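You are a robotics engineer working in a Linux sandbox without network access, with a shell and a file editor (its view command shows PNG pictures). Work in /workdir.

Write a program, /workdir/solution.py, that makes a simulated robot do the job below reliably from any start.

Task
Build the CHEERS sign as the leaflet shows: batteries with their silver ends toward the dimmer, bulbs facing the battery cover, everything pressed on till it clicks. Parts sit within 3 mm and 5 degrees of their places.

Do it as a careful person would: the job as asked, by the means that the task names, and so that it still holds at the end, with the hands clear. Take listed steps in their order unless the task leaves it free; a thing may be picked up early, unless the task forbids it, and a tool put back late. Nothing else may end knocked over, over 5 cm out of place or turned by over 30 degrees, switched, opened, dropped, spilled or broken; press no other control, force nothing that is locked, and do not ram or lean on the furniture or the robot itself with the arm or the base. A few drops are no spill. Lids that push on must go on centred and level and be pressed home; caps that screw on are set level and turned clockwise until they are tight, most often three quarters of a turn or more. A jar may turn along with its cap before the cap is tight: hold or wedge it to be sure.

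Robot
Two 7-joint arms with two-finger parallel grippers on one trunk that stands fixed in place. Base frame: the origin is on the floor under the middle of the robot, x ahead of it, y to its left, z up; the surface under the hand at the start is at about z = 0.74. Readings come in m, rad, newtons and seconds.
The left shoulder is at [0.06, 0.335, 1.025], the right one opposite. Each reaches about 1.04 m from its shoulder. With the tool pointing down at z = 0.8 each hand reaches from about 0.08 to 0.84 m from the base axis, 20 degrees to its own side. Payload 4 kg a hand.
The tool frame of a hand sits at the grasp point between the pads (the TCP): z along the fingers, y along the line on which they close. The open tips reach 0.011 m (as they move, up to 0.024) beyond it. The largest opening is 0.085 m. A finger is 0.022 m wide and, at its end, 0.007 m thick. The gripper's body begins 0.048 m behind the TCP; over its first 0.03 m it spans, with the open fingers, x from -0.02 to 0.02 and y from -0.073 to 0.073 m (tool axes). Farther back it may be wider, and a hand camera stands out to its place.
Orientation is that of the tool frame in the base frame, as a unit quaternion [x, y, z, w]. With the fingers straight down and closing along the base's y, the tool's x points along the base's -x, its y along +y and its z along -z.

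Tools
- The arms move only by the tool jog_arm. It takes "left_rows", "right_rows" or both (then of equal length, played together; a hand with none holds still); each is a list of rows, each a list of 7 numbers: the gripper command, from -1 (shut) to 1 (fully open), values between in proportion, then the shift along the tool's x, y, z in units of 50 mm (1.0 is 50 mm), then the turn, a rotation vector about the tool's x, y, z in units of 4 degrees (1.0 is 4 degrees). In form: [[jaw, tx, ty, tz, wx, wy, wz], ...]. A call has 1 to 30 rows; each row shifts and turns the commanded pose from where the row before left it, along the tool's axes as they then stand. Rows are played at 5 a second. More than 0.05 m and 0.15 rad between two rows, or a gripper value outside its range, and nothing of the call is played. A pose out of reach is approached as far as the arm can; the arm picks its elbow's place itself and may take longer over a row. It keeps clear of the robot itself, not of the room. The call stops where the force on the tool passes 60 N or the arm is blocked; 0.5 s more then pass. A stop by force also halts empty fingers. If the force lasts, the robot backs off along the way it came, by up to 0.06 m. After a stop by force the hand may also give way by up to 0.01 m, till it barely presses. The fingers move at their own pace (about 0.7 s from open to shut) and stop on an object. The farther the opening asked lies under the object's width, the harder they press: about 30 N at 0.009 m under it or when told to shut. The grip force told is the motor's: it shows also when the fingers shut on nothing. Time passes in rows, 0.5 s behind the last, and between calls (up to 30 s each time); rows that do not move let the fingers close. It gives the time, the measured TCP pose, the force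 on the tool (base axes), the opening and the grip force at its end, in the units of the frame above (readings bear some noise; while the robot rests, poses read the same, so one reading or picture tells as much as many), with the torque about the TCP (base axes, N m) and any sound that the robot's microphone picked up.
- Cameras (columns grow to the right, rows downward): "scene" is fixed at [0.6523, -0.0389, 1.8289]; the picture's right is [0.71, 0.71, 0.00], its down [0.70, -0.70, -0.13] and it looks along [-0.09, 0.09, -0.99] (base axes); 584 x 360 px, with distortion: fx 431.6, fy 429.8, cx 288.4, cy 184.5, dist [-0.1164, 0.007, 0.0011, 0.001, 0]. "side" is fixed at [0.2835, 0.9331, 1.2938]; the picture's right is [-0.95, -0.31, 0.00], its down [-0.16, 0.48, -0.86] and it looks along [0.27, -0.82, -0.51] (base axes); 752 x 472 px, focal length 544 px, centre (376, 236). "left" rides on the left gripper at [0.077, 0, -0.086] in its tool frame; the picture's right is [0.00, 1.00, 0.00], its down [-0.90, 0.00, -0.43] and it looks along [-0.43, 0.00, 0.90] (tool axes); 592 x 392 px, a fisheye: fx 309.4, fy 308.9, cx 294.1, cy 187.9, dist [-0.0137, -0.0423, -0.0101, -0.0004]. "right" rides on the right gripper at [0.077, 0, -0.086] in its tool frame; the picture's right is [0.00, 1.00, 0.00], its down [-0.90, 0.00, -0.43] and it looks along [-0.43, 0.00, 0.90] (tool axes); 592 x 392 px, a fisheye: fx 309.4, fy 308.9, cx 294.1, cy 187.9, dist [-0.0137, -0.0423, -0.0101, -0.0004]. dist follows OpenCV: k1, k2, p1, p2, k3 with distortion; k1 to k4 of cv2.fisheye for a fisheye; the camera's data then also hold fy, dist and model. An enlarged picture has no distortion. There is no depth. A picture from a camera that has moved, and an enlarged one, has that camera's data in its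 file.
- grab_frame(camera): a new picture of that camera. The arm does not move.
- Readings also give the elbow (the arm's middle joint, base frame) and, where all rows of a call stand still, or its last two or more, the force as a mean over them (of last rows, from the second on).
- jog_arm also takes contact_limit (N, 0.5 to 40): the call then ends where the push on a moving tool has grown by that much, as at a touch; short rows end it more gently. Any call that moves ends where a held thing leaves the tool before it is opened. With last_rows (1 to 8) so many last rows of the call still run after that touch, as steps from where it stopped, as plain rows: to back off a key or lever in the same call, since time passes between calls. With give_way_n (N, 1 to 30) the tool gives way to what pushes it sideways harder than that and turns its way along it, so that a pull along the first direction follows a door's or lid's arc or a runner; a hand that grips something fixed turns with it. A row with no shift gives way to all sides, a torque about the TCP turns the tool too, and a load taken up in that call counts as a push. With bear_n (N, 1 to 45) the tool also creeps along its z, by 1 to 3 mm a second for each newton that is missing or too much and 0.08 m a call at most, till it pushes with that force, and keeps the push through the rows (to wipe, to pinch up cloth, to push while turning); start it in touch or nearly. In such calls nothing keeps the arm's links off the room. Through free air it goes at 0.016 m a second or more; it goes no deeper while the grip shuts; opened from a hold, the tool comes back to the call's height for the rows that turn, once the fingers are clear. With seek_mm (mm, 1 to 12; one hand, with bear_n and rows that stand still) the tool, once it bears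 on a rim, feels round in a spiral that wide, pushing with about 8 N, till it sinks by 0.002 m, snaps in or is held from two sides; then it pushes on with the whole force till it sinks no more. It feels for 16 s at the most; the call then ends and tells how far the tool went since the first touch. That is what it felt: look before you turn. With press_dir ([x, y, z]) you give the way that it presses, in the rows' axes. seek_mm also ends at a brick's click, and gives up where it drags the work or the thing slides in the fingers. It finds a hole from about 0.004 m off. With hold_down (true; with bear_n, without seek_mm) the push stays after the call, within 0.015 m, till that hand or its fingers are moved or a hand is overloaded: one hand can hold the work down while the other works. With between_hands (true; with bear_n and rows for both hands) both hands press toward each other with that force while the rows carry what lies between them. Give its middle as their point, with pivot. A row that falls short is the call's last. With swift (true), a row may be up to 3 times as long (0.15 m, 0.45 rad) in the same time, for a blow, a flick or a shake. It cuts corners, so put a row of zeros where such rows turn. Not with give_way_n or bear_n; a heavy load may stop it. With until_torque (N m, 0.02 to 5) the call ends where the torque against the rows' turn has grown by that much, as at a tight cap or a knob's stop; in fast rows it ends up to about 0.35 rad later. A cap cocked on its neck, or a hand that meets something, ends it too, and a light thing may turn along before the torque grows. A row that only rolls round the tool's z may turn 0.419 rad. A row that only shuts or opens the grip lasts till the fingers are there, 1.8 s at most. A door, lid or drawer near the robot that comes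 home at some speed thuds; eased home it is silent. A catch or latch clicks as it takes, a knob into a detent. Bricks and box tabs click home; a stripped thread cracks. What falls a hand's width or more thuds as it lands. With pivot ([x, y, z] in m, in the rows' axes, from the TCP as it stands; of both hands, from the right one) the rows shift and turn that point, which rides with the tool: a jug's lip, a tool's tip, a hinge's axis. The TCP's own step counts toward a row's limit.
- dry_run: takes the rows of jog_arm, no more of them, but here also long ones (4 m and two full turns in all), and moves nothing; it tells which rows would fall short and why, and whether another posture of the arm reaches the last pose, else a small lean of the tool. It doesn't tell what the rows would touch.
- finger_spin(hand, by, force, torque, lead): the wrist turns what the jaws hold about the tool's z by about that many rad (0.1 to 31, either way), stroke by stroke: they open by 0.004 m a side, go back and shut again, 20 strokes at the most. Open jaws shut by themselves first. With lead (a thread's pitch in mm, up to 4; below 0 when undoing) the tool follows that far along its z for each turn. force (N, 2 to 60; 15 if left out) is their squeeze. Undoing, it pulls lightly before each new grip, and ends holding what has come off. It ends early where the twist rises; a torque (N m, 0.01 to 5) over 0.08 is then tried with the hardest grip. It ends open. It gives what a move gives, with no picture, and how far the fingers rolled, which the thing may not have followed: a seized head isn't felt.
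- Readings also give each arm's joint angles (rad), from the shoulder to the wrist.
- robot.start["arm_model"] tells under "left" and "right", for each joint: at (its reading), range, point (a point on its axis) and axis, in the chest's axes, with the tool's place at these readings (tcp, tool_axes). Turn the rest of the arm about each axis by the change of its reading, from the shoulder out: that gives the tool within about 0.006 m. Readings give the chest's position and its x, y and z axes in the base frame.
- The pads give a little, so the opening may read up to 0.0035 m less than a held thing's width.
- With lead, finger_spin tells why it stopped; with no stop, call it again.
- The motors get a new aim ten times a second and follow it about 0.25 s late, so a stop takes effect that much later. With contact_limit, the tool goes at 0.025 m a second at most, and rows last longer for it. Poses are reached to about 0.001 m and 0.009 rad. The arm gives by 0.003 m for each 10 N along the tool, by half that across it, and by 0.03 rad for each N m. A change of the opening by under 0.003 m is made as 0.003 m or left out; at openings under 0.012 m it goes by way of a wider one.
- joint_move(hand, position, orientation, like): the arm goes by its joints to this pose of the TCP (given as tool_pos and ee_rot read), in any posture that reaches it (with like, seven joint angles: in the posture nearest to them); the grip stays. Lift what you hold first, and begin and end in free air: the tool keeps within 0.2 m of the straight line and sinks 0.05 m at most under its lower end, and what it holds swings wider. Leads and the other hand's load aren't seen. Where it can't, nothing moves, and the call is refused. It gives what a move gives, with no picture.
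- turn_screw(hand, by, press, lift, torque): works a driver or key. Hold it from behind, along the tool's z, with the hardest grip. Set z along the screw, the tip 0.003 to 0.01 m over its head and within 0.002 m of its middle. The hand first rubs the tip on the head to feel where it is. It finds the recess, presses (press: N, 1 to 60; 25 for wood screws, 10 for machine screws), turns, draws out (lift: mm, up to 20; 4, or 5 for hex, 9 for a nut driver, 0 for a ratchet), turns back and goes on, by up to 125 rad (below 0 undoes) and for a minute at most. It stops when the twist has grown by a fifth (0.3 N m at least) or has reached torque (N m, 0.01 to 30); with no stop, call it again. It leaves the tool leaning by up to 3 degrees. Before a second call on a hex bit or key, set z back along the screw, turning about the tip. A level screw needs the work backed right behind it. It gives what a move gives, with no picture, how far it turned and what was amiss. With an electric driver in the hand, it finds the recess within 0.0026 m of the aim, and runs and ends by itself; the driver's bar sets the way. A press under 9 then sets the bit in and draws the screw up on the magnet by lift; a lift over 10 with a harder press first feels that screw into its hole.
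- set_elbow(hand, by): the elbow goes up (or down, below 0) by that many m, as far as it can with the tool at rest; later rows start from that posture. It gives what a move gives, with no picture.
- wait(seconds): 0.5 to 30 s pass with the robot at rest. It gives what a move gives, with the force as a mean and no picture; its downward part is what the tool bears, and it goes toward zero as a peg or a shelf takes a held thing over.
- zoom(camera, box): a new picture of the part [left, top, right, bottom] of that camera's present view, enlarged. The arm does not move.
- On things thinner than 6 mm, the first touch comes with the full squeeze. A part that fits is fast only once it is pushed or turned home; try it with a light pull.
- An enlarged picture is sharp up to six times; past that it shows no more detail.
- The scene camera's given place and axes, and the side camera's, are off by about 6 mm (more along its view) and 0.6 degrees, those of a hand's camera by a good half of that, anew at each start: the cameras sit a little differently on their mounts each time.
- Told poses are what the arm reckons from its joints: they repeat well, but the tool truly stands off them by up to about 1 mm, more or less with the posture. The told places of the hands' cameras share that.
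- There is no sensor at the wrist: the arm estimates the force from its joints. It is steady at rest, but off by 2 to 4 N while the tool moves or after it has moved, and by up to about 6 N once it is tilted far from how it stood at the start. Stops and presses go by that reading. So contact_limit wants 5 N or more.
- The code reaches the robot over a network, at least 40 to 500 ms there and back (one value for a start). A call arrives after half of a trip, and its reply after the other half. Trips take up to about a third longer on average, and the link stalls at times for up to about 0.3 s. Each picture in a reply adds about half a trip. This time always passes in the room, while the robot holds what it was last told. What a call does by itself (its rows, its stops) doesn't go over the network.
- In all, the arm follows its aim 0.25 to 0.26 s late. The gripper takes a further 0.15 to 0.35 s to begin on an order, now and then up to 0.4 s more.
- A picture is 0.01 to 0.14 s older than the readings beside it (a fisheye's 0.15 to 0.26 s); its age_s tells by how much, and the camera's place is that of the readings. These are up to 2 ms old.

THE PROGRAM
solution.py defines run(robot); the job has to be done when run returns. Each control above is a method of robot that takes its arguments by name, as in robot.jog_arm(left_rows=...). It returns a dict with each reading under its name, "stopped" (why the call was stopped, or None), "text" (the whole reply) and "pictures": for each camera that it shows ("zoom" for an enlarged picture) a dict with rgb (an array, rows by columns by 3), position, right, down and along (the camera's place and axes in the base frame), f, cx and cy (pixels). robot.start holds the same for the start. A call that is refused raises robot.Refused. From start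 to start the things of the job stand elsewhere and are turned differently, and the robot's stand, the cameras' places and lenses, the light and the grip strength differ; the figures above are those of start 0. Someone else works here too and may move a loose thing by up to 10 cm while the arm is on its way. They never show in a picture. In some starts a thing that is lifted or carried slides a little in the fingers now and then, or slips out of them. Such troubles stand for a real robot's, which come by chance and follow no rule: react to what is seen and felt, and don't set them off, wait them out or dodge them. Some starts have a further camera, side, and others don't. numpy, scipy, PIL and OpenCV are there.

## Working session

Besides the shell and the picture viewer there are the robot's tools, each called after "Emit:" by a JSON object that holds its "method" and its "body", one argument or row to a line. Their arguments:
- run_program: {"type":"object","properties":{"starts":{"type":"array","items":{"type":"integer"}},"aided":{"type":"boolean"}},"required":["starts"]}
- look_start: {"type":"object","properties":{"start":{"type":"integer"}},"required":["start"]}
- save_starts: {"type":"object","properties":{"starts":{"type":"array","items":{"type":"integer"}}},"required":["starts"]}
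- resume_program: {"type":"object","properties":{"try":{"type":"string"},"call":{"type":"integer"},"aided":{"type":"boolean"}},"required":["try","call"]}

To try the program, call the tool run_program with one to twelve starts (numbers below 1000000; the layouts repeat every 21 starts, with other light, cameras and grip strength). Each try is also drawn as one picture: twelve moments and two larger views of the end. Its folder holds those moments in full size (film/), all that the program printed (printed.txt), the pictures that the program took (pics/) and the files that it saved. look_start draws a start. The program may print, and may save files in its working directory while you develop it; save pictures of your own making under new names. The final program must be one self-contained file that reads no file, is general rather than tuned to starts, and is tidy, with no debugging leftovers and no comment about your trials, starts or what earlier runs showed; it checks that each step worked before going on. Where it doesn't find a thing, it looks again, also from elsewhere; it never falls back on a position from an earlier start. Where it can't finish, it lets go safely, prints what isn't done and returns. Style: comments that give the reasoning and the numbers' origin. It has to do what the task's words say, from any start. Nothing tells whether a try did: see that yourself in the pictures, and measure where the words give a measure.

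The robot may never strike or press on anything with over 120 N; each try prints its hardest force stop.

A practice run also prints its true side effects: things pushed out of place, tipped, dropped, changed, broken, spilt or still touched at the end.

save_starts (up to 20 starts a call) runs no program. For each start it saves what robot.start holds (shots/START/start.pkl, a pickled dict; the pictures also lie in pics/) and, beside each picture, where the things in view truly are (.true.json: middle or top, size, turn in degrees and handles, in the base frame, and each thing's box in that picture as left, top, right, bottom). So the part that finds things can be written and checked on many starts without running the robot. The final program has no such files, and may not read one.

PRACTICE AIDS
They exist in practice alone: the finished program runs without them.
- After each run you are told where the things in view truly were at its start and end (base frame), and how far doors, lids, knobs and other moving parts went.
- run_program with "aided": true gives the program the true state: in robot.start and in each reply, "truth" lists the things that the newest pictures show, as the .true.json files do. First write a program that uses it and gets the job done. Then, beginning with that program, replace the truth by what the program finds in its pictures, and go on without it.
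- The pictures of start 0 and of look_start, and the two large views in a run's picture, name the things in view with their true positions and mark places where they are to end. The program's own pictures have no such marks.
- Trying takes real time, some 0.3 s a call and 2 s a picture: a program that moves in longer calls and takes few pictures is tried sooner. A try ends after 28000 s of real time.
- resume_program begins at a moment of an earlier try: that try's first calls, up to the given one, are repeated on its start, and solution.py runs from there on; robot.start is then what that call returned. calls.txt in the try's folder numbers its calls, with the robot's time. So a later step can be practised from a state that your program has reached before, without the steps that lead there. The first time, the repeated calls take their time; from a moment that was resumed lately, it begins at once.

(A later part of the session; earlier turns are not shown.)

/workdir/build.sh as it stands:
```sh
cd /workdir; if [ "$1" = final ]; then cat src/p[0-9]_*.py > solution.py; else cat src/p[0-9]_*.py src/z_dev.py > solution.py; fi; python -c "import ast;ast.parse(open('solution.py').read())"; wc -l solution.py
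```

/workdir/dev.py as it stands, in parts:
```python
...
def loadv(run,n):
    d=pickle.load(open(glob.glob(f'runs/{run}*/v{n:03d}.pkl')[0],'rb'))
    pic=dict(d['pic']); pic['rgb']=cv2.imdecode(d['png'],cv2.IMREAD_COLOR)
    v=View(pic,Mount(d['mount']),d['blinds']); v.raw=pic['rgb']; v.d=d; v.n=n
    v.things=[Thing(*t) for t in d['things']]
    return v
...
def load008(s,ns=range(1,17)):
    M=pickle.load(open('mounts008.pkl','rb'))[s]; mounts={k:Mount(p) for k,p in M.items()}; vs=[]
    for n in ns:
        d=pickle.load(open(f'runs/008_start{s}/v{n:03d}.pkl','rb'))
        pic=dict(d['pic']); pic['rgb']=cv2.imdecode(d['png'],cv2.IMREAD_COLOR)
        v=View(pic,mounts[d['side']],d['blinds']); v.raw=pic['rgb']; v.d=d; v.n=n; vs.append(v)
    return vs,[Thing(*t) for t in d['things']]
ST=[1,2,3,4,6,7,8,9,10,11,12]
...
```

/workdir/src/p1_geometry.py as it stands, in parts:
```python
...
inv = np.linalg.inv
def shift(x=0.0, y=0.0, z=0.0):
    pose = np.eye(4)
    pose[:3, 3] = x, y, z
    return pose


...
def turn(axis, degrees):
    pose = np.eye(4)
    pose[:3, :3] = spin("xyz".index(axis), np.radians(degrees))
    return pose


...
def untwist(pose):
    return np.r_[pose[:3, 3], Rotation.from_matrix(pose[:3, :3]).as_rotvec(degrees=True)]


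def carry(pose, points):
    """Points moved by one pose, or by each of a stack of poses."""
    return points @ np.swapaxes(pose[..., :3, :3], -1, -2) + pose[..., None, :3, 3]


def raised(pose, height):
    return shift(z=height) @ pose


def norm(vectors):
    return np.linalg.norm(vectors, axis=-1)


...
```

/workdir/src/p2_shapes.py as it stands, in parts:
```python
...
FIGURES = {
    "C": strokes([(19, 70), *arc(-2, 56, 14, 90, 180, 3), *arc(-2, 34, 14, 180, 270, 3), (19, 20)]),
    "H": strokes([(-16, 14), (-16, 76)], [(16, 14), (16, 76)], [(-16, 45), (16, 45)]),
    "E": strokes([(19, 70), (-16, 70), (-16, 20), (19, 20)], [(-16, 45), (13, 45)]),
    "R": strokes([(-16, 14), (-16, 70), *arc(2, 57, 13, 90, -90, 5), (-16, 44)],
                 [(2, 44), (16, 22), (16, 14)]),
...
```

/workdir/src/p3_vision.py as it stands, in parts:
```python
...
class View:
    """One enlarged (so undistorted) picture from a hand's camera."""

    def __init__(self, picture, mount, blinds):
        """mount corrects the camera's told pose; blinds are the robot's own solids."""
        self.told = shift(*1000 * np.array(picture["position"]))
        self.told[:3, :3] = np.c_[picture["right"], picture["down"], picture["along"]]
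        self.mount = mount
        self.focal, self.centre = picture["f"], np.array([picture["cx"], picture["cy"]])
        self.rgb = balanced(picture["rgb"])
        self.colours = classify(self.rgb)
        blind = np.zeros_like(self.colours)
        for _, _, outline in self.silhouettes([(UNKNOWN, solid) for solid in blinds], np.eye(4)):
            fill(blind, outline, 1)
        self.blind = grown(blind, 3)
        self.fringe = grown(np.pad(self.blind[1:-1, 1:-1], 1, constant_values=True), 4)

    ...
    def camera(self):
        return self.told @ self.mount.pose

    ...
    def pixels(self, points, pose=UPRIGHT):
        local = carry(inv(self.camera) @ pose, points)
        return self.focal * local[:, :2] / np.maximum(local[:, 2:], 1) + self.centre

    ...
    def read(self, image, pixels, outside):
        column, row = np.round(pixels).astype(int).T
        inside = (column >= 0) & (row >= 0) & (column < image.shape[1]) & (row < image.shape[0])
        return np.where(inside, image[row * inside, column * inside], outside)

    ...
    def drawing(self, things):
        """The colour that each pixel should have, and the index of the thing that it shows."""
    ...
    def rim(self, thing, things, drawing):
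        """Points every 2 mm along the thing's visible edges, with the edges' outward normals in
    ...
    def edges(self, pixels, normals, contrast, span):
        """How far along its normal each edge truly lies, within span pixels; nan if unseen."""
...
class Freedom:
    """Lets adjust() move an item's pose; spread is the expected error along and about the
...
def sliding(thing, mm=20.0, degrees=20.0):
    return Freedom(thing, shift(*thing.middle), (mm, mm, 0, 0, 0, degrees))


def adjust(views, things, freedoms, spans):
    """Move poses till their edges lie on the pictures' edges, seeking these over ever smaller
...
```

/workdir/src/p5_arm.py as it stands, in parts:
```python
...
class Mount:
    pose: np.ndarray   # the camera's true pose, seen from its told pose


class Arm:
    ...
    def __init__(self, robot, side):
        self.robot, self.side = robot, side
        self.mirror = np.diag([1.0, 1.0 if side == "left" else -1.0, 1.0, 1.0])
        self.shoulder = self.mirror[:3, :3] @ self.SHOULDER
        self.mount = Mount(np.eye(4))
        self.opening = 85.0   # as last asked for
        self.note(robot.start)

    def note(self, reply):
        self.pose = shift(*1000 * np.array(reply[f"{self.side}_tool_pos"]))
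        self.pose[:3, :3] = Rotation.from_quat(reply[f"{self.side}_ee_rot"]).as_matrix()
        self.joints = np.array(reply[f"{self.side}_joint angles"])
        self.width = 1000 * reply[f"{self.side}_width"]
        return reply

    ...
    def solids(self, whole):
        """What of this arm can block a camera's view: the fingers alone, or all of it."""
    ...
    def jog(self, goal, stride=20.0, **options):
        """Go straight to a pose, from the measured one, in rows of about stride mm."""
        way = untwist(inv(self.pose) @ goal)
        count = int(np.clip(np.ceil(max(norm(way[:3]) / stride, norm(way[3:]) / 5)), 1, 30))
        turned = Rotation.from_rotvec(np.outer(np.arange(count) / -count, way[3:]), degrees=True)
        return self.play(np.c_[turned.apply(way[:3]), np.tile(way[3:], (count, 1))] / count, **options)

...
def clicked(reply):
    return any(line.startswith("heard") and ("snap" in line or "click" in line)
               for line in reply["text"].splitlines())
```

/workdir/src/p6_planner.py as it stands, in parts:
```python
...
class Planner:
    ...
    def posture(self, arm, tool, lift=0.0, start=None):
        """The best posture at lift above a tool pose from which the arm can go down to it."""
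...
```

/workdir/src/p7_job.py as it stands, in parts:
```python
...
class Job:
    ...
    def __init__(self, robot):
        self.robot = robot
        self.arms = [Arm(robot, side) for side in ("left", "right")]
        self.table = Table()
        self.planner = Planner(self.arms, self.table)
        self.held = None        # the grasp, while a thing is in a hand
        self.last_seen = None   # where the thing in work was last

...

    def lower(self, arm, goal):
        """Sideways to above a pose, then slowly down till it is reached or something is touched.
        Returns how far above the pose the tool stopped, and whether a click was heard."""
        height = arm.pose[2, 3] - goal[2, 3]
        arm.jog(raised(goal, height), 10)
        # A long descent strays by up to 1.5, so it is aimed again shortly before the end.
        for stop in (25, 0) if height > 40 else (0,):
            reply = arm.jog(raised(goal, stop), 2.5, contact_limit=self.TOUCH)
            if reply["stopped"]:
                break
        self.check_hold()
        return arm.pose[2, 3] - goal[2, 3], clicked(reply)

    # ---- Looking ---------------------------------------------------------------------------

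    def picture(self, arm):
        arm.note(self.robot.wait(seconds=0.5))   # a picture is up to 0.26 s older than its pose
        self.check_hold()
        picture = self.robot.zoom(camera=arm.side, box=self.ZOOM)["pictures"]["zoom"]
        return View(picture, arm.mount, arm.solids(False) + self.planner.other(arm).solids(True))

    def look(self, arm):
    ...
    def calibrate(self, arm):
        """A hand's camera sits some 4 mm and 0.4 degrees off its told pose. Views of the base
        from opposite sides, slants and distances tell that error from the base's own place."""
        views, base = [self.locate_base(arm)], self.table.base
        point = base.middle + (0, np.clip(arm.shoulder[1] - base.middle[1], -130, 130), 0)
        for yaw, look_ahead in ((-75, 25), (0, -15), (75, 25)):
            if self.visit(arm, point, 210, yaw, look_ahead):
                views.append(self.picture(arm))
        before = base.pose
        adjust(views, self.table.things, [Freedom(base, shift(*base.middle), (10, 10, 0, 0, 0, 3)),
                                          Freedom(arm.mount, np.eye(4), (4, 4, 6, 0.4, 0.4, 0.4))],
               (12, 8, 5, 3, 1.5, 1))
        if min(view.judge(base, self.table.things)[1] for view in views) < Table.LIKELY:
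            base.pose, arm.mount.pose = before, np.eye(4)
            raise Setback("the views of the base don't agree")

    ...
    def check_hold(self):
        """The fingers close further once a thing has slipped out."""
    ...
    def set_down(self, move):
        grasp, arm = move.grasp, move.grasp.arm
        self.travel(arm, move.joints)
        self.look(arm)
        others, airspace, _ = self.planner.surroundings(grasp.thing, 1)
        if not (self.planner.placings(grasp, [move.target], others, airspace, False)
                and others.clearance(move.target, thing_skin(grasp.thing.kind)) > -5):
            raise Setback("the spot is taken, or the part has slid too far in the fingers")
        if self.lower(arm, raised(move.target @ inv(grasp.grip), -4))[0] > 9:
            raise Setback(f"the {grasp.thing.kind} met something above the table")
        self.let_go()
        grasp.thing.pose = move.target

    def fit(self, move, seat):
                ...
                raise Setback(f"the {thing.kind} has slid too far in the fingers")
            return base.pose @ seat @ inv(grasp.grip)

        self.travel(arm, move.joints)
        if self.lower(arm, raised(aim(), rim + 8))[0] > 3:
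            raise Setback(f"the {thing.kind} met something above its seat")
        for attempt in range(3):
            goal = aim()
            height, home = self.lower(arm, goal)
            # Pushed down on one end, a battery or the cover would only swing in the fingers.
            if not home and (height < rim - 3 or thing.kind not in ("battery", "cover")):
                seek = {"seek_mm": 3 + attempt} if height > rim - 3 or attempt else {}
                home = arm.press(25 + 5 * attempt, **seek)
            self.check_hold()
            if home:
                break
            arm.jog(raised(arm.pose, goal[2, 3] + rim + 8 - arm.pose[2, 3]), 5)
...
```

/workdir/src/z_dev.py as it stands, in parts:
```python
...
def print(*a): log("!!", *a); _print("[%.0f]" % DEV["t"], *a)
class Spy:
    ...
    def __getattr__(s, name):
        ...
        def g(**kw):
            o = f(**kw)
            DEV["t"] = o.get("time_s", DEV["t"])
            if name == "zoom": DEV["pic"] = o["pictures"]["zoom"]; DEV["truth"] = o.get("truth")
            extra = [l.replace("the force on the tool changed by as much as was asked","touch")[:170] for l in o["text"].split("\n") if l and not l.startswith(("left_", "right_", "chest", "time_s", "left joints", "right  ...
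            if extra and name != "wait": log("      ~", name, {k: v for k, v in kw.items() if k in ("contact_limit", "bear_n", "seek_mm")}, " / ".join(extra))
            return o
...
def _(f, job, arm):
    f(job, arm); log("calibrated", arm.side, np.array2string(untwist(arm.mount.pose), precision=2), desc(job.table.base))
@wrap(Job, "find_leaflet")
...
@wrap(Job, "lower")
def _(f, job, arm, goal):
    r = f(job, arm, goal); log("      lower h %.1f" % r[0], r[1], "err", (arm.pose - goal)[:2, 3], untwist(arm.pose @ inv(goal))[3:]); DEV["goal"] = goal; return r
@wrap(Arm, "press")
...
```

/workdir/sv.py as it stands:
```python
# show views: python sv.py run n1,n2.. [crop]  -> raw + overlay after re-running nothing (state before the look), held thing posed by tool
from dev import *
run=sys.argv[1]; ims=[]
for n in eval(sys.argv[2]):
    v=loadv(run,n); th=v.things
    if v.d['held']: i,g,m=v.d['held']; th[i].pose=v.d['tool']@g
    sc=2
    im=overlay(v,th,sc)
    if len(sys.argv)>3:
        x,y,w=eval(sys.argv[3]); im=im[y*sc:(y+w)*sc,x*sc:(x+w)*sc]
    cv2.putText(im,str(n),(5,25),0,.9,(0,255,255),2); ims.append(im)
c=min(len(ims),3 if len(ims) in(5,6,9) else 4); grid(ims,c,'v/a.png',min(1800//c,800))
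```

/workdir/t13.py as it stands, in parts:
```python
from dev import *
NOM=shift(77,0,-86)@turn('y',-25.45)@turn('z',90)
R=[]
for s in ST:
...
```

```bash
cd /workdir && python - <<'EOF'
s=open('src/p3_vision.py').read()
s=s.replace('''    def __init__(self, picture, mount, blinds):
        """mount corrects the camera's told pose; blinds are the robot's own solids."""
        self.told = shift(*1000 * np.array(picture["position"]))
        self.told[:3, :3] = np.c_[picture["right"], picture["down"], picture["along"]]
        self.mount = mount
''','''    def __init__(self, picture, tool, mount, blinds):
        """The camera is taken to ride on the tool's pose, so that what it measures is true relative
        to the fingers in any posture. blinds are the robot's own solids."""
        self.tool, self.mount = tool, mount
''').replace("return self.told @ self.mount.pose","return self.tool @ self.mount.pose")
open('src/p3_vision.py','w').write(s)
s=open('src/p5_arm.py').read()
s=s.replace("# the camera's true pose, seen from its told pose","# a camera's, in the tool's frame")
s=s.replace('''        self.mount = Mount(np.eye(4))
        self.opening = 85.0   # as last asked for
        self.note(robot.start)
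''','''        self.opening = 85.0   # as last asked for
        self.note(robot.start)
        picture = robot.start["pictures"][side]
        camera = shift(*1000 * np.array(picture["position"]))
        camera[:3, :3] = Rotation.from_matrix(np.c_[picture["right"], picture["down"], picture["along"]]).as_matrix()
        self.mount = Mount(inv(self.pose) @ camera)
''')
open('src/p5_arm.py','w').write(s)
s=open('src/p7_job.py').read()
s=s.replace("View(picture, arm.mount,","View(picture, arm.pose, arm.mount,")
s=s.replace("        before = base.pose\n        adjust(views","        before = base.pose, arm.mount.pose\n        adjust(views").replace("Freedom(arm.mount, np.eye(4),","Freedom(arm.mount, arm.mount.pose,").replace("base.pose, arm.mount.pose = before, np.eye(4)","base.pose, arm.mount.pose = before")
a=s.index('    def lower('); b=s.index('    # ---- Looking')
s=s[:a]+'''    def lower(self, arm, goal, expected=0):
        """Sideways to above a pose, then slowly down till it is reached or something is touched,
        as is expected below the given height. Returns how far above the pose the tool stopped,
        and whether a click was heard."""
        height = arm.pose[2, 3] - goal[2, 3]
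        arm.jog(raised(goal, height), 10)
        for _ in range(6):
            # A long descent strays by up to 1.5, so it is aimed again shortly before the end.
            stop = 25 if height > 40 else 0
            reply = arm.jog(raised(goal, stop), 2.5, contact_limit=self.TOUCH)
            before, height = height, arm.pose[2, 3] - goal[2, 3]
            # A stray force reading also stops the tool, but doesn't keep it from going on.
            if (height < expected or before - height < 4) if reply["stopped"] else not stop:
                break
        self.check_hold()
        return height, clicked(reply)

'''+s[b:]
s=s.replace("raised(move.target @ inv(grasp.grip), -4))[0] > 9","raised(move.target @ inv(grasp.grip), -4), 6)[0] > 9")
s=s.replace("height, home = self.lower(arm, goal)","height, home = self.lower(arm, goal, rim + 2)")
open('src/p7_job.py','w').write(s)
s=open('src/z_dev.py').read()
s=s.replace("def _(f, job, arm, goal):\n    r = f(job, arm, goal);","def _(f, job, arm, goal, *a):\n    r = f(job, arm, goal, *a);").replace("untwist(arm.mount.pose)","untwist(inv(shift(77,0,-86)@turn('y',-25.45)@turn('z',90))@arm.mount.pose)")
s=s.replace('.replace("the force on the tool changed by as much as was asked","touch")','.replace("the force on the tool changed by as much as was asked","touch").replace("; the commanded pose now lies on the row\'s line, as far along as the tool got","")')
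open('src/z_dev.py','w').write(s)
s=open('dev.py').read()
s=s.replace("v=View(pic,Mount(d['mount']),d['blinds'])","v=View(pic,d['tool'],Mount(d['mount'] if abs(d['mount'][0,3])>40 else NOM@d['mount']),d['blinds'])")
s=s.replace("mounts={k:Mount(p) for k,p in M.items()}","mounts={k:Mount(NOM@p) for k,p in M.items()}").replace("View(pic,mounts[d['side']],","View(pic,d['tool'],mounts[d['side']],")
s+="NOM=shift(77,0,-86)@turn('y',-25.45)@turn('z',90)\n"
open('dev.py','w').write(s)
EOF
cat > t5.py <<'EOF'
from dev import *
out={}
for s in ST:
    vs,things=load008(s,range(1,9)); base=next(t for t in things if t.kind=='base'); b0=base.pose.copy(); out[s]={}
    for side,sl in (('right',vs[:4]),('left',vs[4:8])):
        base.pose=b0.copy(); m=sl[0].mount; m.pose=NOM
        r=adjust(sl,things,[Freedom(base, shift(*base.middle), (10, 10, 0, 0, 0, 3)),Freedom(m, NOM, (4, 4, 6, 0.4, 0.4, 0.4))],(12, 8, 5, 3, 1.5, 1))
        out[s][side]=inv(NOM)@m.pose
pickle.dump(out,open('mounts008.pkl','wb'))
EOF
export OMP_NUM_THREADS=1; python t5.py; python t3.py "[0,4]"; sh build.sh
```

```text
0 bat:L0 bat:L0 bat:(cover)L0FAIL cov:L0 kno:L0 sha:R1L0 C:R1L0 H:L1L1L0 E:R1L0 E:L1L1L0 R:L1L0 S:L1L1R0 sha:R1L0 | 19s max 6.5 trav 286 legs 77
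4 bat:L0 bat:L0 bat:L2tL0 cov:L0/6 kno:L0 sha:R1L0 C:R1L0 H:L1L0 E:L1L0 E:R1R1L0 R:L1L0 S:L1L1R0 sha:R1R0 | 8s max 1.0 trav 273 legs 86
1696 solution.py
```

Emit:
{"method": "run_program", "body": {
  "starts": [0],
  "aided": true
}}

```text
start 0: the program ran to its end; ended at 1173 s after 596 calls; force stops 0; side effects: cs base is still touched; cs piece2 is still touched; picture: runs/012_start0/film.png
truly, at the start (base frame, m): battery middle [0.633, 0.06, 0.747], turned -111.0 degrees; battery middle [0.577, 0.435, 0.747], turned 123.0 degrees; battery middle [0.438, 0.148, 0.747], turned -66.0 degrees; battery cover middle [0.729, 0.032, 0.751], turned 100.0 degrees; dimmer knob middle [0.463, 0.076, 0.749], turned 169.0 degrees; shamrock middle [0.475, -0.129, 0.751], turned -91.0 degrees; c letter middle [0.428, -0.022, 0.751], turned 163.0 degrees; h letter middle [0.661, 0.315, 0.751], turned -93.0 degrees; e letter middle [0.721, 0.402, 0.751], turned 33.0 degrees; e letter middle [0.58, -0.291, 0.751], turned -113.0 degrees; r letter middle [0.596, 0.516, 0.751], turned 72.0 degrees; s letter middle [0.423, 0.298, 0.751], turned -56.0 degrees; shamrock middle [0.345, -0.157, 0.751], turned 93.0 degrees; sign base middle [0.555, 0.15, 0.762], turned -90.0 degrees; cell rest middle [0.665, 0.15, 0.743], turned -90.0 degrees
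truly, at the end (base frame, m): battery middle [0.275, 0.378, 0.886], turned -180.0 degrees; battery middle [0.323, 0.378, 0.918], turned 180.0 degrees; battery middle [0.372, 0.378, 0.95], turned 180.0 degrees; battery cover middle [0.323, 0.378, 0.919], turned 0.0 degrees; dimmer knob middle [0.181, 0.377, 0.82], turned 83.0 degrees; shamrock middle [0.431, 0.327, 1.021], turned -180.0 degrees; c letter middle [0.385, 0.327, 0.992], turned -179.0 degrees; h letter middle [0.34, 0.327, 0.962], turned -179.0 degrees; e letter middle [0.721, 0.402, 0.751], turned 33.0 degrees; e letter middle [0.58, -0.291, 0.751], turned -113.0 degrees; r letter middle [0.596, 0.516, 0.751], turned 72.0 degrees; s letter middle [0.423, 0.298, 0.751], turned -56.0 degrees; shamrock middle [0.345, -0.157, 0.751], turned 93.0 degrees; sign base middle [0.296, 0.354, 0.882], turned -180.0 degrees
[586] Setback: the H is not where it was
[640] Setback: the H lies otherwise than was thought
[770] Setback: the H is not in its place
[821] Setback: the base is not to be seen
[857] Setback: the base is not to be seen
[893] Setback: the base is not to be seen
[928] Setback: the base is not to be seen
[965] Setback: the base is not to be seen
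[1000] Setback: the base is not to be seen
[1036] Setback: the base is not to be seen
[1071] Setback: the base is not to be seen
[1162] Setback: the H does not click home
[1162] Not fitted: H, E, E, R, S, shamrock
[1173] END pictures 125
```

```bash
cd /workdir; cut -c1-150 runs/012_start0/log.txt | sed -n '1,3p;16,400p' | grep -v "~ jog_arm {'contact" | sed -e 's/ up \[.*\] pinch/ pinch/' -e 's/  */ /g' | awk '$0 !~ /^\[ ?(8[3-9]|9[0-9]|1[01][0-9])[0-9]\./' | head -190
```

```text
[ 46.0] calibrated right [ 3.18 -0.31 -3.64 0.03 0.17 0.31] base [554.6 150.3 762.5] yaw -89.9 up [0. 0. 1.]
[ 78.3] calibrated left [ 1.48 2.68 -6.97 0.14 -0.03 0.03] base [554.8 150.2 762.5] yaw -90.0 up [0. 0. 1.]
[ 94.2] leaflet [820.8 164.9 740. ] -92.98586178991762
[ 131.3] v16 * moved cover [728.9 28.8 751.5] yaw 100.2 up [0. 0. 1.] [-0.1 -3.7 0. ]
[ 131.3] TAKE left battery [437.1 149.4 747. ] yaw -66.3 pinch 0 slant 0 lean 0 open 28
[ 139.6] v17 base True [-0.2 1.2 0. 0. 0. -0. ] 0.19 0.68
[ 139.6] v17 - lost knob [462.7 76.4 748.6] yaw 10.9 up [0. 0. 1.]
[ 139.6] v17 + new knob [462.7 76.4 748.6] yaw 10.6 up [0. 0. 1.] 1.00 0.80
[ 148.9] lower h 0.1 False err [ 0.1 -0.5] [ 0.2 0. -0.2]
[ 151.9] FIT battery
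[ 155.9] v18 grip [-0.4 0.1 19.1] d [0.1 0.1 0. ] [ 0. 1.3 -0. ] 0.40 0.93 w 14.0
[ 161.8] lower h 0.1 False err [-0.1 -0.4] [-0.1 0.1 0.2]
[ 162.9] v19 grip [-0.5 0.1 19.1] d [-0. 0.1 0. ] [0. 0.1 0. ] 0.40 0.97 w 14.0
[ 166.3] lower h 8.7 False err [0.1 0.7] [-0. 0. -0.1]
[ 168.9] ~ jog_arm {'bear_n': 25} heard: snap
[ 168.9] press 25 {} True [ 0.5 1. -1.7]
[ 173.4] v20 seated? [0.1 0.9 0.4] [-1.3 -0. -0.2] 0.74 0.98
[ 173.4] TAKE left battery [577. 433.9 747. ] yaw 122.6 pinch 0 slant 8 lean 0 open 28
[ 187.3] lower h -0.8 False err [-0. 0.4] [ 0.1 -0.3 -0.4]
[ 190.5] FIT battery
[ 200.1] v22 grip [-0.3 0.1 19.5] d [-0.6 0.1 0. ] [ 0. -0.4 0. ] 0.40 0.96 w 14.0
[ 206.3] lower h -0.7 False err [0.1 0.4] [ 0.1 0.2 -0.3]
[ 207.4] v23 grip [-0.4 -0. 19.5] d [-0.1 -0.1 0. ] [ 0. -0.2 -0. ] 0.36 0.96 w 14.0
[ 211.3] lower h 4.4 False err [ 0. -0.2] [ 0.2 -0.1 -0.3]
[ 213.9] ~ jog_arm {'bear_n': 25} heard: snap
[ 213.9] press 25 {} True [ 0.2 -0.4 -0.9]
[ 218.7] v24 seated? [-0.1 0.6 0.5] [-0.4 0. -0.4] 0.72 0.88
[ 218.7] TAKE left battery [632.9 61.1 747. ] yaw -109.3 pinch 0 slant 0 lean 0 open 19
[ 229.2] v25 - lost cover [729.5 34.4 755.7] yaw 100.1 up [ 0.01 -0.24 0.97]
[ 238.4] lower h -0.2 False err [ 0.1 -0.4] [ 0.1 -0.2 -0.1]
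[ 241.4] FIT battery
[ 244.7] v26 grip [-0.5 0. 18.8] d [-0.8 0. 0. ] [ 0. -0.7 -0. ] 0.40 0.96 w 14.0
[ 250.8] lower h 0.2 False err [-0.1 -0.3] [-0.1 0. -0.3]
[ 251.9] v27 grip [-0.5 0. 18.8] d [-0. -0. 0.] [ 0. -0.3 0. ] 0.40 0.96 w 14.0
[ 255.9] lower h 4.3 False err [-0. -0.5] [ 0.3 -0.2 0.2]
[ 258.5] ~ jog_arm {'bear_n': 25} heard: snap
[ 258.5] press 25 {} True [ 0.1 -0.5 -1.5]
[ 263.3] v28 seated? [-0. 0.7 0.7] [-0.3 0. 0.1] 0.78 0.91
[ 286.4] v31 + new cover [728.9 32.9 751.5] yaw 100.2 up [0. 0. 1.] 1.00 0.74
[ 286.4] TAKE left cover [728.9 32.9 751.5] yaw 100.2 pinch 0 slant 16 lean 0 open 45
[ 302.7] lower h 0.5 False err [-0.2 -1.1] [-0.2 -0. 0.4]
[ 306.2] FIT cover
[ 310.7] v33 grip [-0.6 0.2 15.6] d [ 0.5 0.2 -0. ] [-0.1 -0.9 0.2] 0.61 0.99 w 31.1
[ 315.8] lower h 0.3 False err [ 0.6 -0.9] [-0.1 -0. -0.3]
[ 316.9] v34 grip [-1. -0.2 15.6] d [-0.3 -0.4 -0. ] [-0.1 0.7 0.1] 0.59 1.00 w 30.8
[ 321.2] lower h 1.7 False err [-0.6 -0.1] [0.1 0.1 0. ]
[ 323.8] ~ jog_arm {'bear_n': 25} heard: snap
[ 323.8] press 25 {} True [-0.1 0.3 0.5]
[ 328.8] v35 seated? [ 0.2 -0.1 -1.8] [-1.2 0.1 -0.1] 0.69 1.00
[ 328.8] TAKE left knob [463. 76.6 748.6] yaw 14.0 pinch 0 slant 0 lean 0 open 36
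[ 343.0] lower h -0.1 False err [-0.9 0.4] [-0.1 0.2 -0.2]
[ 346.3] FIT knob
[ 349.2] v37 grip [-1.1 -0.1 16.9] d [-0.5 -0.1 -0. ] [-0. -1.7 -0. ] 0.42 0.16 w 22.7
[ 355.4] lower h 0.2 False err [ 0. -0.6] [ 0.2 0. -0.3]
[ 356.5] v38 grip [-1.1 -0. 16.9] d [0. 0.1 0. ] [-0. -0.6 -0. ] 0.38 0.14 w 22.7
[ 359.9] lower h 1.6 False err [-0.6 -0.1] [-0.4 -0.2 0.1]
[ 362.5] ~ jog_arm {'bear_n': 25} heard: snap
[ 362.5] press 25 {} True [-0.4 0.2 -2.7]
[ 367.1] v39 seated? [-0.8 -0.3 0.8] [ 0.3 -1. 0. ] 0.54 0.94
[ 367.1] TAKE right shamrock [ 475.4 -128.6 750.7] yaw -90.5 pinch 1 slant 33 lean 0 open 61
[ 392.5] lower h 0.0 False err [ 0. -0.2] [ 0.2 0.1 -0.1]
[ 396.3] PUT shamrock [405.7 190.4 776.5] yaw 180.0 up [0. 0. 1.]
[ 413.3] v41 grip [-0.5 0.1 17.9] d [-0.5 0.1 -0. ] [ 0.1 -0. 0. ] 0.82 0.70 w 47.3
[ 422.7] lower h 3.4 False err [1.1 1. ] [ 0.2 -0.4 -0. ]
[ 425.9] TAKE left shamrock [405.7 190.4 776.5] yaw 180.0 pinch 0 slant 0 lean 0 open 32
[ 438.9] v42 + new S [423.7 298.1 750.6] yaw -56.3 up [ 0. 1. -0.03] 0.96 0.88
[ 448.9] lower h -0.3 False err [-0.7 0.1] [-0. -0.1 -0.1]
[ 452.1] FIT shamrock
[ 457.4] v43 base True [ 0.4 -3.3 0. 0. 0. -0. ] 0.24 0.93
[ 457.4] v43 grip [ 0.1 0.9 13.9] d [-0.6 0.9 0. ] [-0. 0.9 0. ] 0.31 0.95 w 17.5
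[ 457.4] v43 + new H [660.7 314.5 750.6] yaw -93.6 up [-0. 1. -0.03] 1.00 0.92
[ 464.7] lower h -0.4 False err [-0.2 1. ] [ 0.1 -0.1 -0.1]
[ 465.8] v44 grip [-0.2 1.1 13.9] d [-0.3 0.2 0. ] [ 0. -0.6 0. ] 0.31 0.96 w 17.5
[ 469.3] lower h 1.5 False err [-0. -0.2] [ 0.2 -0.2 0.2]
[ 471.9] ~ jog_arm {'bear_n': 25} heard: snap
[ 471.9] press 25 {} True [0.5 0.3 0.1]
[ 476.6] v45 seated? [-0.1 0.8 -0.1] [ 1.5 -0.2 0.3] 0.40 0.95
[ 476.6] TAKE right C [428.4 -22.5 750.6] yaw 162.6 pinch 1 slant 33 lean 0 open 61
[ 496.6] lower h 0.2 False err [-0.5 -0.8] [-0.2 -0. -0.3]
[ 500.4] PUT C [404.8 189.5 778. ] yaw 180.0 up [0. 0. 1.]
[ 510.3] v47 base True [-1.2 2.8 0. 0. 0. 0.2] 0.17 0.95
[ 510.3] v47 grip [ 3.1 0.2 19.1] d [2.2 0.2 1.5] [0.1 5.1 0. ] 0.78 0.81 w 46.9
[ 520.2] lower h 6.2 False err [0.1 0.7] [ 0.4 -0.1 0.2]
[ 523.8] TAKE left C [404.8 189.5 778. ] yaw 180.0 pinch 0 slant 0 lean 0 open 32
[ 545.8] lower h -0.6 False err [0.4 0. ] [ 0.1 0.1 -0.2]
[ 548.8] FIT C
[ 554.4] v49 base True [ 0.3 -3. 0. 0. 0. 0. ] 0.28 0.90
[ 554.4] v49 grip [-1.3 0.7 18.6] d [-0.9 0.7 5. ] [-0.1 -0.1 -0. ] 0.33 0.98 w 17.5
[ 561.8] lower h -0.1 False err [-0.2 0.6] [-0.2 -0. -0.3]
[ 562.9] v50 grip [-1.7 0.7 18.6] d [-0.3 0. 0. ] [-0.1 0.9 -0. ] 0.31 0.98 w 17.5
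[ 566.9] lower h 0.7 False err [-0.2 -1.6] [0.2 0.3 0.3]
[ 569.5] ~ jog_arm {'bear_n': 25} heard: snap
[ 569.5] press 25 {} True [ 0. -2.4 -4.9]
[ 574.5] v51 seated? [ 0. -0.6 -2.7] [ 1.2 -1. 0.9] 0.47 0.94
[ 574.5] TAKE left H [661. 314.4 750.6] yaw -93.5 pinch 1 slant 0 lean -0 open 61
[ 585.6] v52 - lost H [660.7 314.4 750.6] yaw -93.5 up [-0. 1. -0.03]
[ 585.6] !! Setback: the H is not where it was
[ 592.3] v53 + new H [645.9 315.7 750.6] yaw 86.7 up [ 0. 1. -0.03] 1.00 0.85
[ 592.3] TAKE left H [645.9 315.7 750.6] yaw 86.7 pinch 1 slant 0 lean 0 open 54
[ 602.3] v54 base True [ 0.7 0.3 0. 0. 0. -0.2] 0.16 0.63
[ 613.1] lower h 0.2 False err [0.3 0.5] [-0. -0.5 -0.3]
[ 617.0] PUT H [374.2 230.1 750.6] yaw 60.0 up [ 0. 1. -0.03]
[ 623.2] v55 grip [-1.9 -0.1 13.7] d [-1.6 -0.1 0.1] [-0. 1.3 -0. ] 0.79 0.45 w 44.1
[ 632.1] lower h 3.8 False err [ 0.3 -0.3] [-0.1 -0.4 -0.1]
[ 635.1] TAKE left H [374.2 230.1 750.6] yaw 60.0 pinch 1 slant 6 lean -6 open 61
[ 639.7] v56 - lost H [376.3 228.8 750.6] yaw 60.4 up [ 0. 1. -0.03]
[ 639.7] v56 + new H [389.4 221.4 750.6] yaw -119.6 up [ 0. 1. -0.03] 1.00 0.92
[ 639.7] !! Setback: the H lies otherwise than was thought
[ 639.7] TAKE left H [389.4 221.4 750.6] yaw -119.6 pinch 1 slant 0 lean 0 open 61
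[ 654.7] lower h -0.2 False err [ 0.5 -0.3] [-0.2 -0.2 -0.2]
[ 658.5] PUT H [404.5 189.4 750.6] yaw 180.0 up [ 0. 1. -0.03]
[ 663.1] v58 grip [-1. -0.1 13.2] d [-0.4 -0.1 -0. ] [-0.1 -1.3 0.1] 0.65 0.88 w 46.9
[ 671.4] lower h 4.2 False err [ 0.2 -0.7] [ 0.3 -0.1 0. ]
[ 674.5] TAKE left H [404.5 189.4 750.6] yaw 180.0 pinch 1 slant 33 lean 0 open 61
[ 682.5] v59 base True [ 1.6 3.7 0. 0. 0. -0.4] 0.16 0.95
[ 691.2] lower h 0.3 False err [-0.5 -0. ] [-0.2 0.4 -0.1]
[ 695.0] PUT H [404.5 229.4 778. ] yaw 180.0 up [0. 0. 1.]
[ 705.7] v60 grip [-0.9 0.1 18.1] d [-1.1 0.1 0. ] [0. 0.1 0.2] 0.81 0.83 w 46.9
[ 714.5] lower h 3.6 False err [ 0.1 -0.6] [ 0. -0. -0.1]
[ 718.1] TAKE left H [404.5 229.4 778. ] yaw 180.0 pinch 0 slant 0 lean 0 open 32
[ 730.1] v61 * moved H [400.8 229.2 778. ] yaw 179.4 up [0. 0. 1.] [-3.7 -0.3 0. ]
[ 739.3] lower h -0.1 False err [-0.4 0.2] [-0.1 -0.1 -0.3]
[ 742.6] FIT H
[ 748.8] v62 base True [-0.9 -3.1 0. 0. 0. -0. ] 0.27 0.83
[ 748.8] v62 grip [-0.6 0.6 16.8] d [-1. 0.6 2.7] [-0.1 7. 0. ] 0.38 0.92 w 17.5
[ 758.5] lower h -0.5 False err [-0.4 0.3] [ 0.1 0.1 -0.3]
[ 759.6] v63 grip [-0.7 0.6 16.8] d [-0.1 0. -0. ] [ 0. -0. -0.] 0.22 0.98 w 17.5
[ 763.2] lower h 1.1 False err [-0.2 0.7] [-0. 0. 0.2]
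[ 765.8] ~ jog_arm {'bear_n': 25} heard: snap
[ 765.8] press 25 {} True [ 0.2 -3.7 -3.2]
[ 770.4] v64 seated? [-0.2 -2. -2.7] [ 0.8 0.4 -0. ] 0.32 0.95
[ 770.4] !! Setback: the H is not in its place
[ 772.2] TAKE left H [581.6 227.9 801.3] yaw -90.0 pinch 0 slant 0 lean -0 open 32
[ 776.0] v65 + new knob [636.8 251.6 748.6] yaw -3.8 up [0. 0. 1.] 1.00 0.62
[ 788.4] lower h -0.0 False err [-0. -0.] [ 0.1 -0.2 0. ]
[ 792.3] FIT H
[ 794.4] v66 base False [0. 0. 0. 0. 0. 0.] 0.27 0.25
[ 820.7] !! Setback: the base is not to be seen
[ 820.7] FIT H
[ 828.3] v73 base False [0. 0. 0. 0. 0. 0.] 0.27 0.22
```

```bash
cd /workdir && export OMP_NUM_THREADS=1; python sv.py 012 49,51,62,37,52,53,25,41
```

```text
(no output)
```

View /workdir/v/a.png

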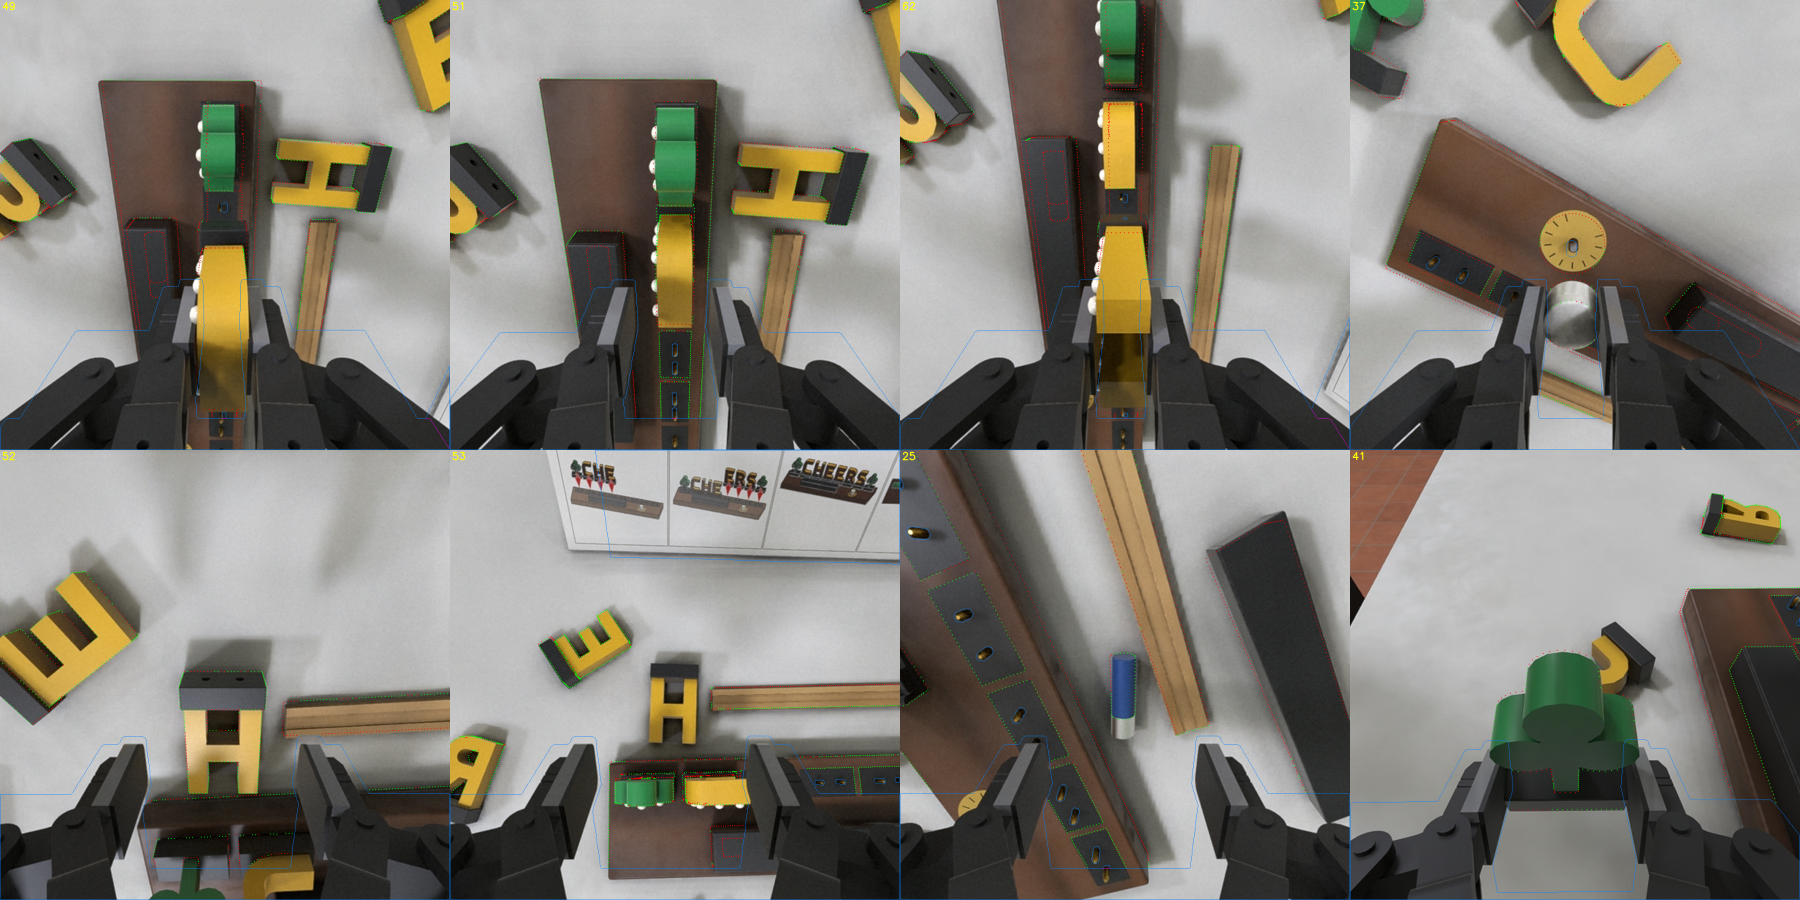

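```bash
cd /workdir && cat > t14.py <<'EOF'
from dev import *
for n in (45,49,51,62,64):
    v=loadv('012',n); th=v.things; base=next(t for t in th if t.kind=='base')
    if v.d['held']: i,g,m=v.d['held']; th[i].pose=v.d['tool']@g
    adjust([v],th,[sliding(base,3,1)],(6,3,1.5,1))
    for t in th:
        if t.seat is not None: t.pose=base.pose@t.seat
    for t in th:
        if t.seat is not None and t.kind in FIGURES:
            d=v.drawing(th); P,N,C=v.rim(t,th,d); px=v.pixels(P,t.pose); e=v.edges(px,N,C,8)
            mm=e*norm(carry(t.pose,P)-v.camera[:3,3])/v.focal
            out=[]
            for nm,sel in (('front',(P[:,1]<-8)&(P[:,2]>20)&(abs(N[:,0])>.9)),('back',(P[:,1]>8)&(P[:,2]>20)&(abs(N[:,0])>.9)),('ends',(P[:,2]>20)&(abs(N[:,1])>.9))):
                x=mm[sel]; x=x[np.isfinite(x)]; out.append('%s n%d %s'%(nm,len(x),np.percentile(x,(20,50,80)) if len(x) else ''))
            print(n,t.kind,*out)
v=loadv('012',51); a=cv2.resize(v.raw[120:450,230:360,::-1],None,fx=3,fy=3,interpolation=cv2.INTER_CUBIC)
v=loadv('012',53); b=cv2.resize(v.raw[350:515,200:420,::-1],None,fx=6,fy=6,interpolation=cv2.INTER_CUBIC)
cv2.imwrite('v/a.png',np.hstack([a,b]))
EOF
export OMP_NUM_THREADS=1; python t14.py
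```

```text
45 shamrock front n50 [-0.28 -0.02  0.4 ] back n40 [-0.91 -0.83 -0.36] ends n24 [-0.2   0.38  0.83]
49 shamrock front n29 [-0.5  -0.43 -0.36] back n69 [-0.89 -0.48 -0.31] ends n19 [0.26 0.44 0.48]
51 C front n56 [-0.26 -0.12  0.17] back n61 [-1.08 -0.95 -0.71] ends n34 [0.55 0.84 1.29]
51 shamrock front n28 [-0.38 -0.29 -0.17] back n29 [-1.02 -0.94 -0.9 ] ends n18 [0.07 0.41 0.68]
62 C front n41 [-0.33 -0.1   0.42] back n45 [-0.97 -0.85 -0.63] ends n61 [-0.62  0.33  0.57]
62 shamrock front n26 [-0.6  -0.52 -0.24] back n59 [-0.98 -0.52 -0.4 ] ends n9 [-1.05  2.36  2.64]
64 C front n49 [-0.59 -0.32  0.26] back n51 [-0.55 -0.35 -0.03] ends n18 [1.95 2.1  2.18]
64 shamrock front n11 [-1.01 -0.93 -0.66] back n12 [-0.94 -0.72 -0.62] ends n6 [-2.05 -2.05 -2.04]
64 H front n48 [-0.61 -0.54 -0.47] back n45 [-0.56 -0.5  -0.42] ends n10 [-0.39 -0.35 -0.33]
```

View /workdir/v/a.png

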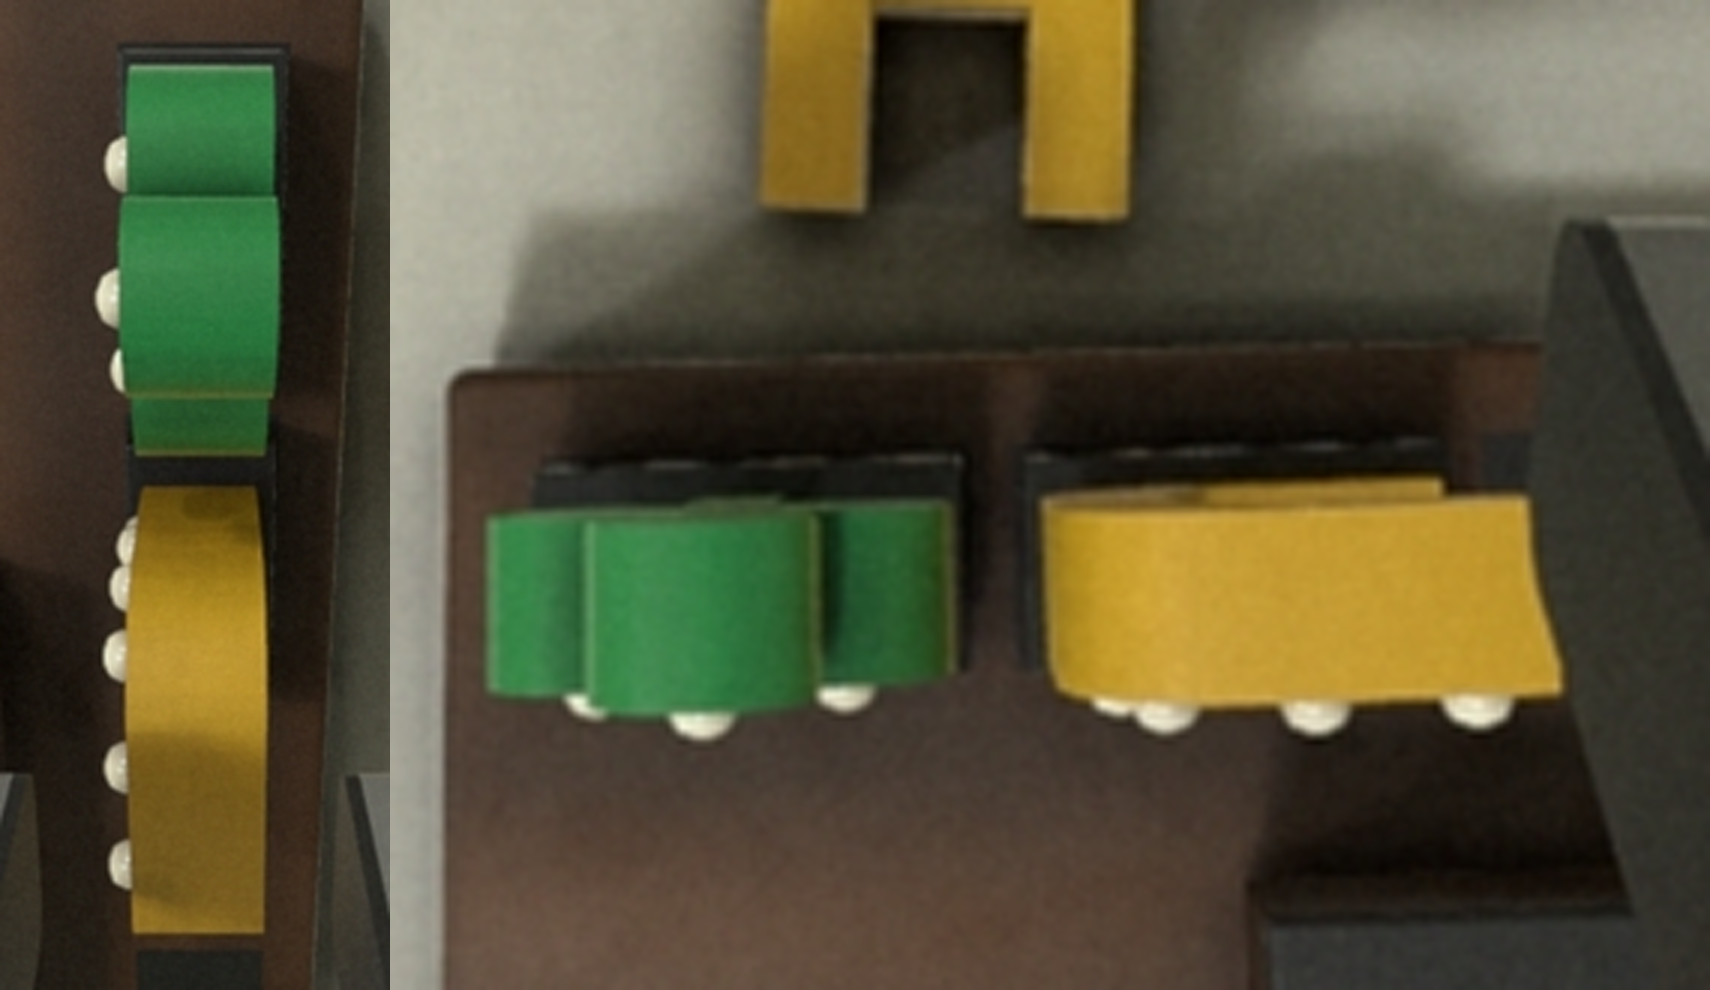

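```bash
cd /workdir && grep -E " (78[0-9]|79[0-9])\.[0-9] s" runs/012_start0/calls.txt; cat > solution.py <<'EOF'
def run(robot):
    def show(r): print(r["left_tool_pos"], r["left_wrist_force"], r["left_moment"], r["left_width"], r["stopped"])
    show(robot.wait(seconds=1))
    for i in range(8):
        show(robot.jog_arm(left_rows=[[-1,0,0,-0.04,0,0,0]]*2+[[-1,0,0,0,0,0,0]]*3))
    show(robot.jog_arm(left_rows=[[-1,0,0,-0.2,0,0,0]]*8+[[-1,0,0,0,0,0,0]]*3))
    show(robot.jog_arm(left_rows=[[-1,0,0,-0.2,0,0,0]]*8+[[-1,0,0,0,0,0,0]]*3))
EOF
```

```text
393 785.6 s jog_arm
394 788.4 s jog_arm
395 789.8 s jog_arm
396 792.3 s jog_arm
397 793.3 s joint_move
398 794.4 s wait
399 794.5 s zoom
```

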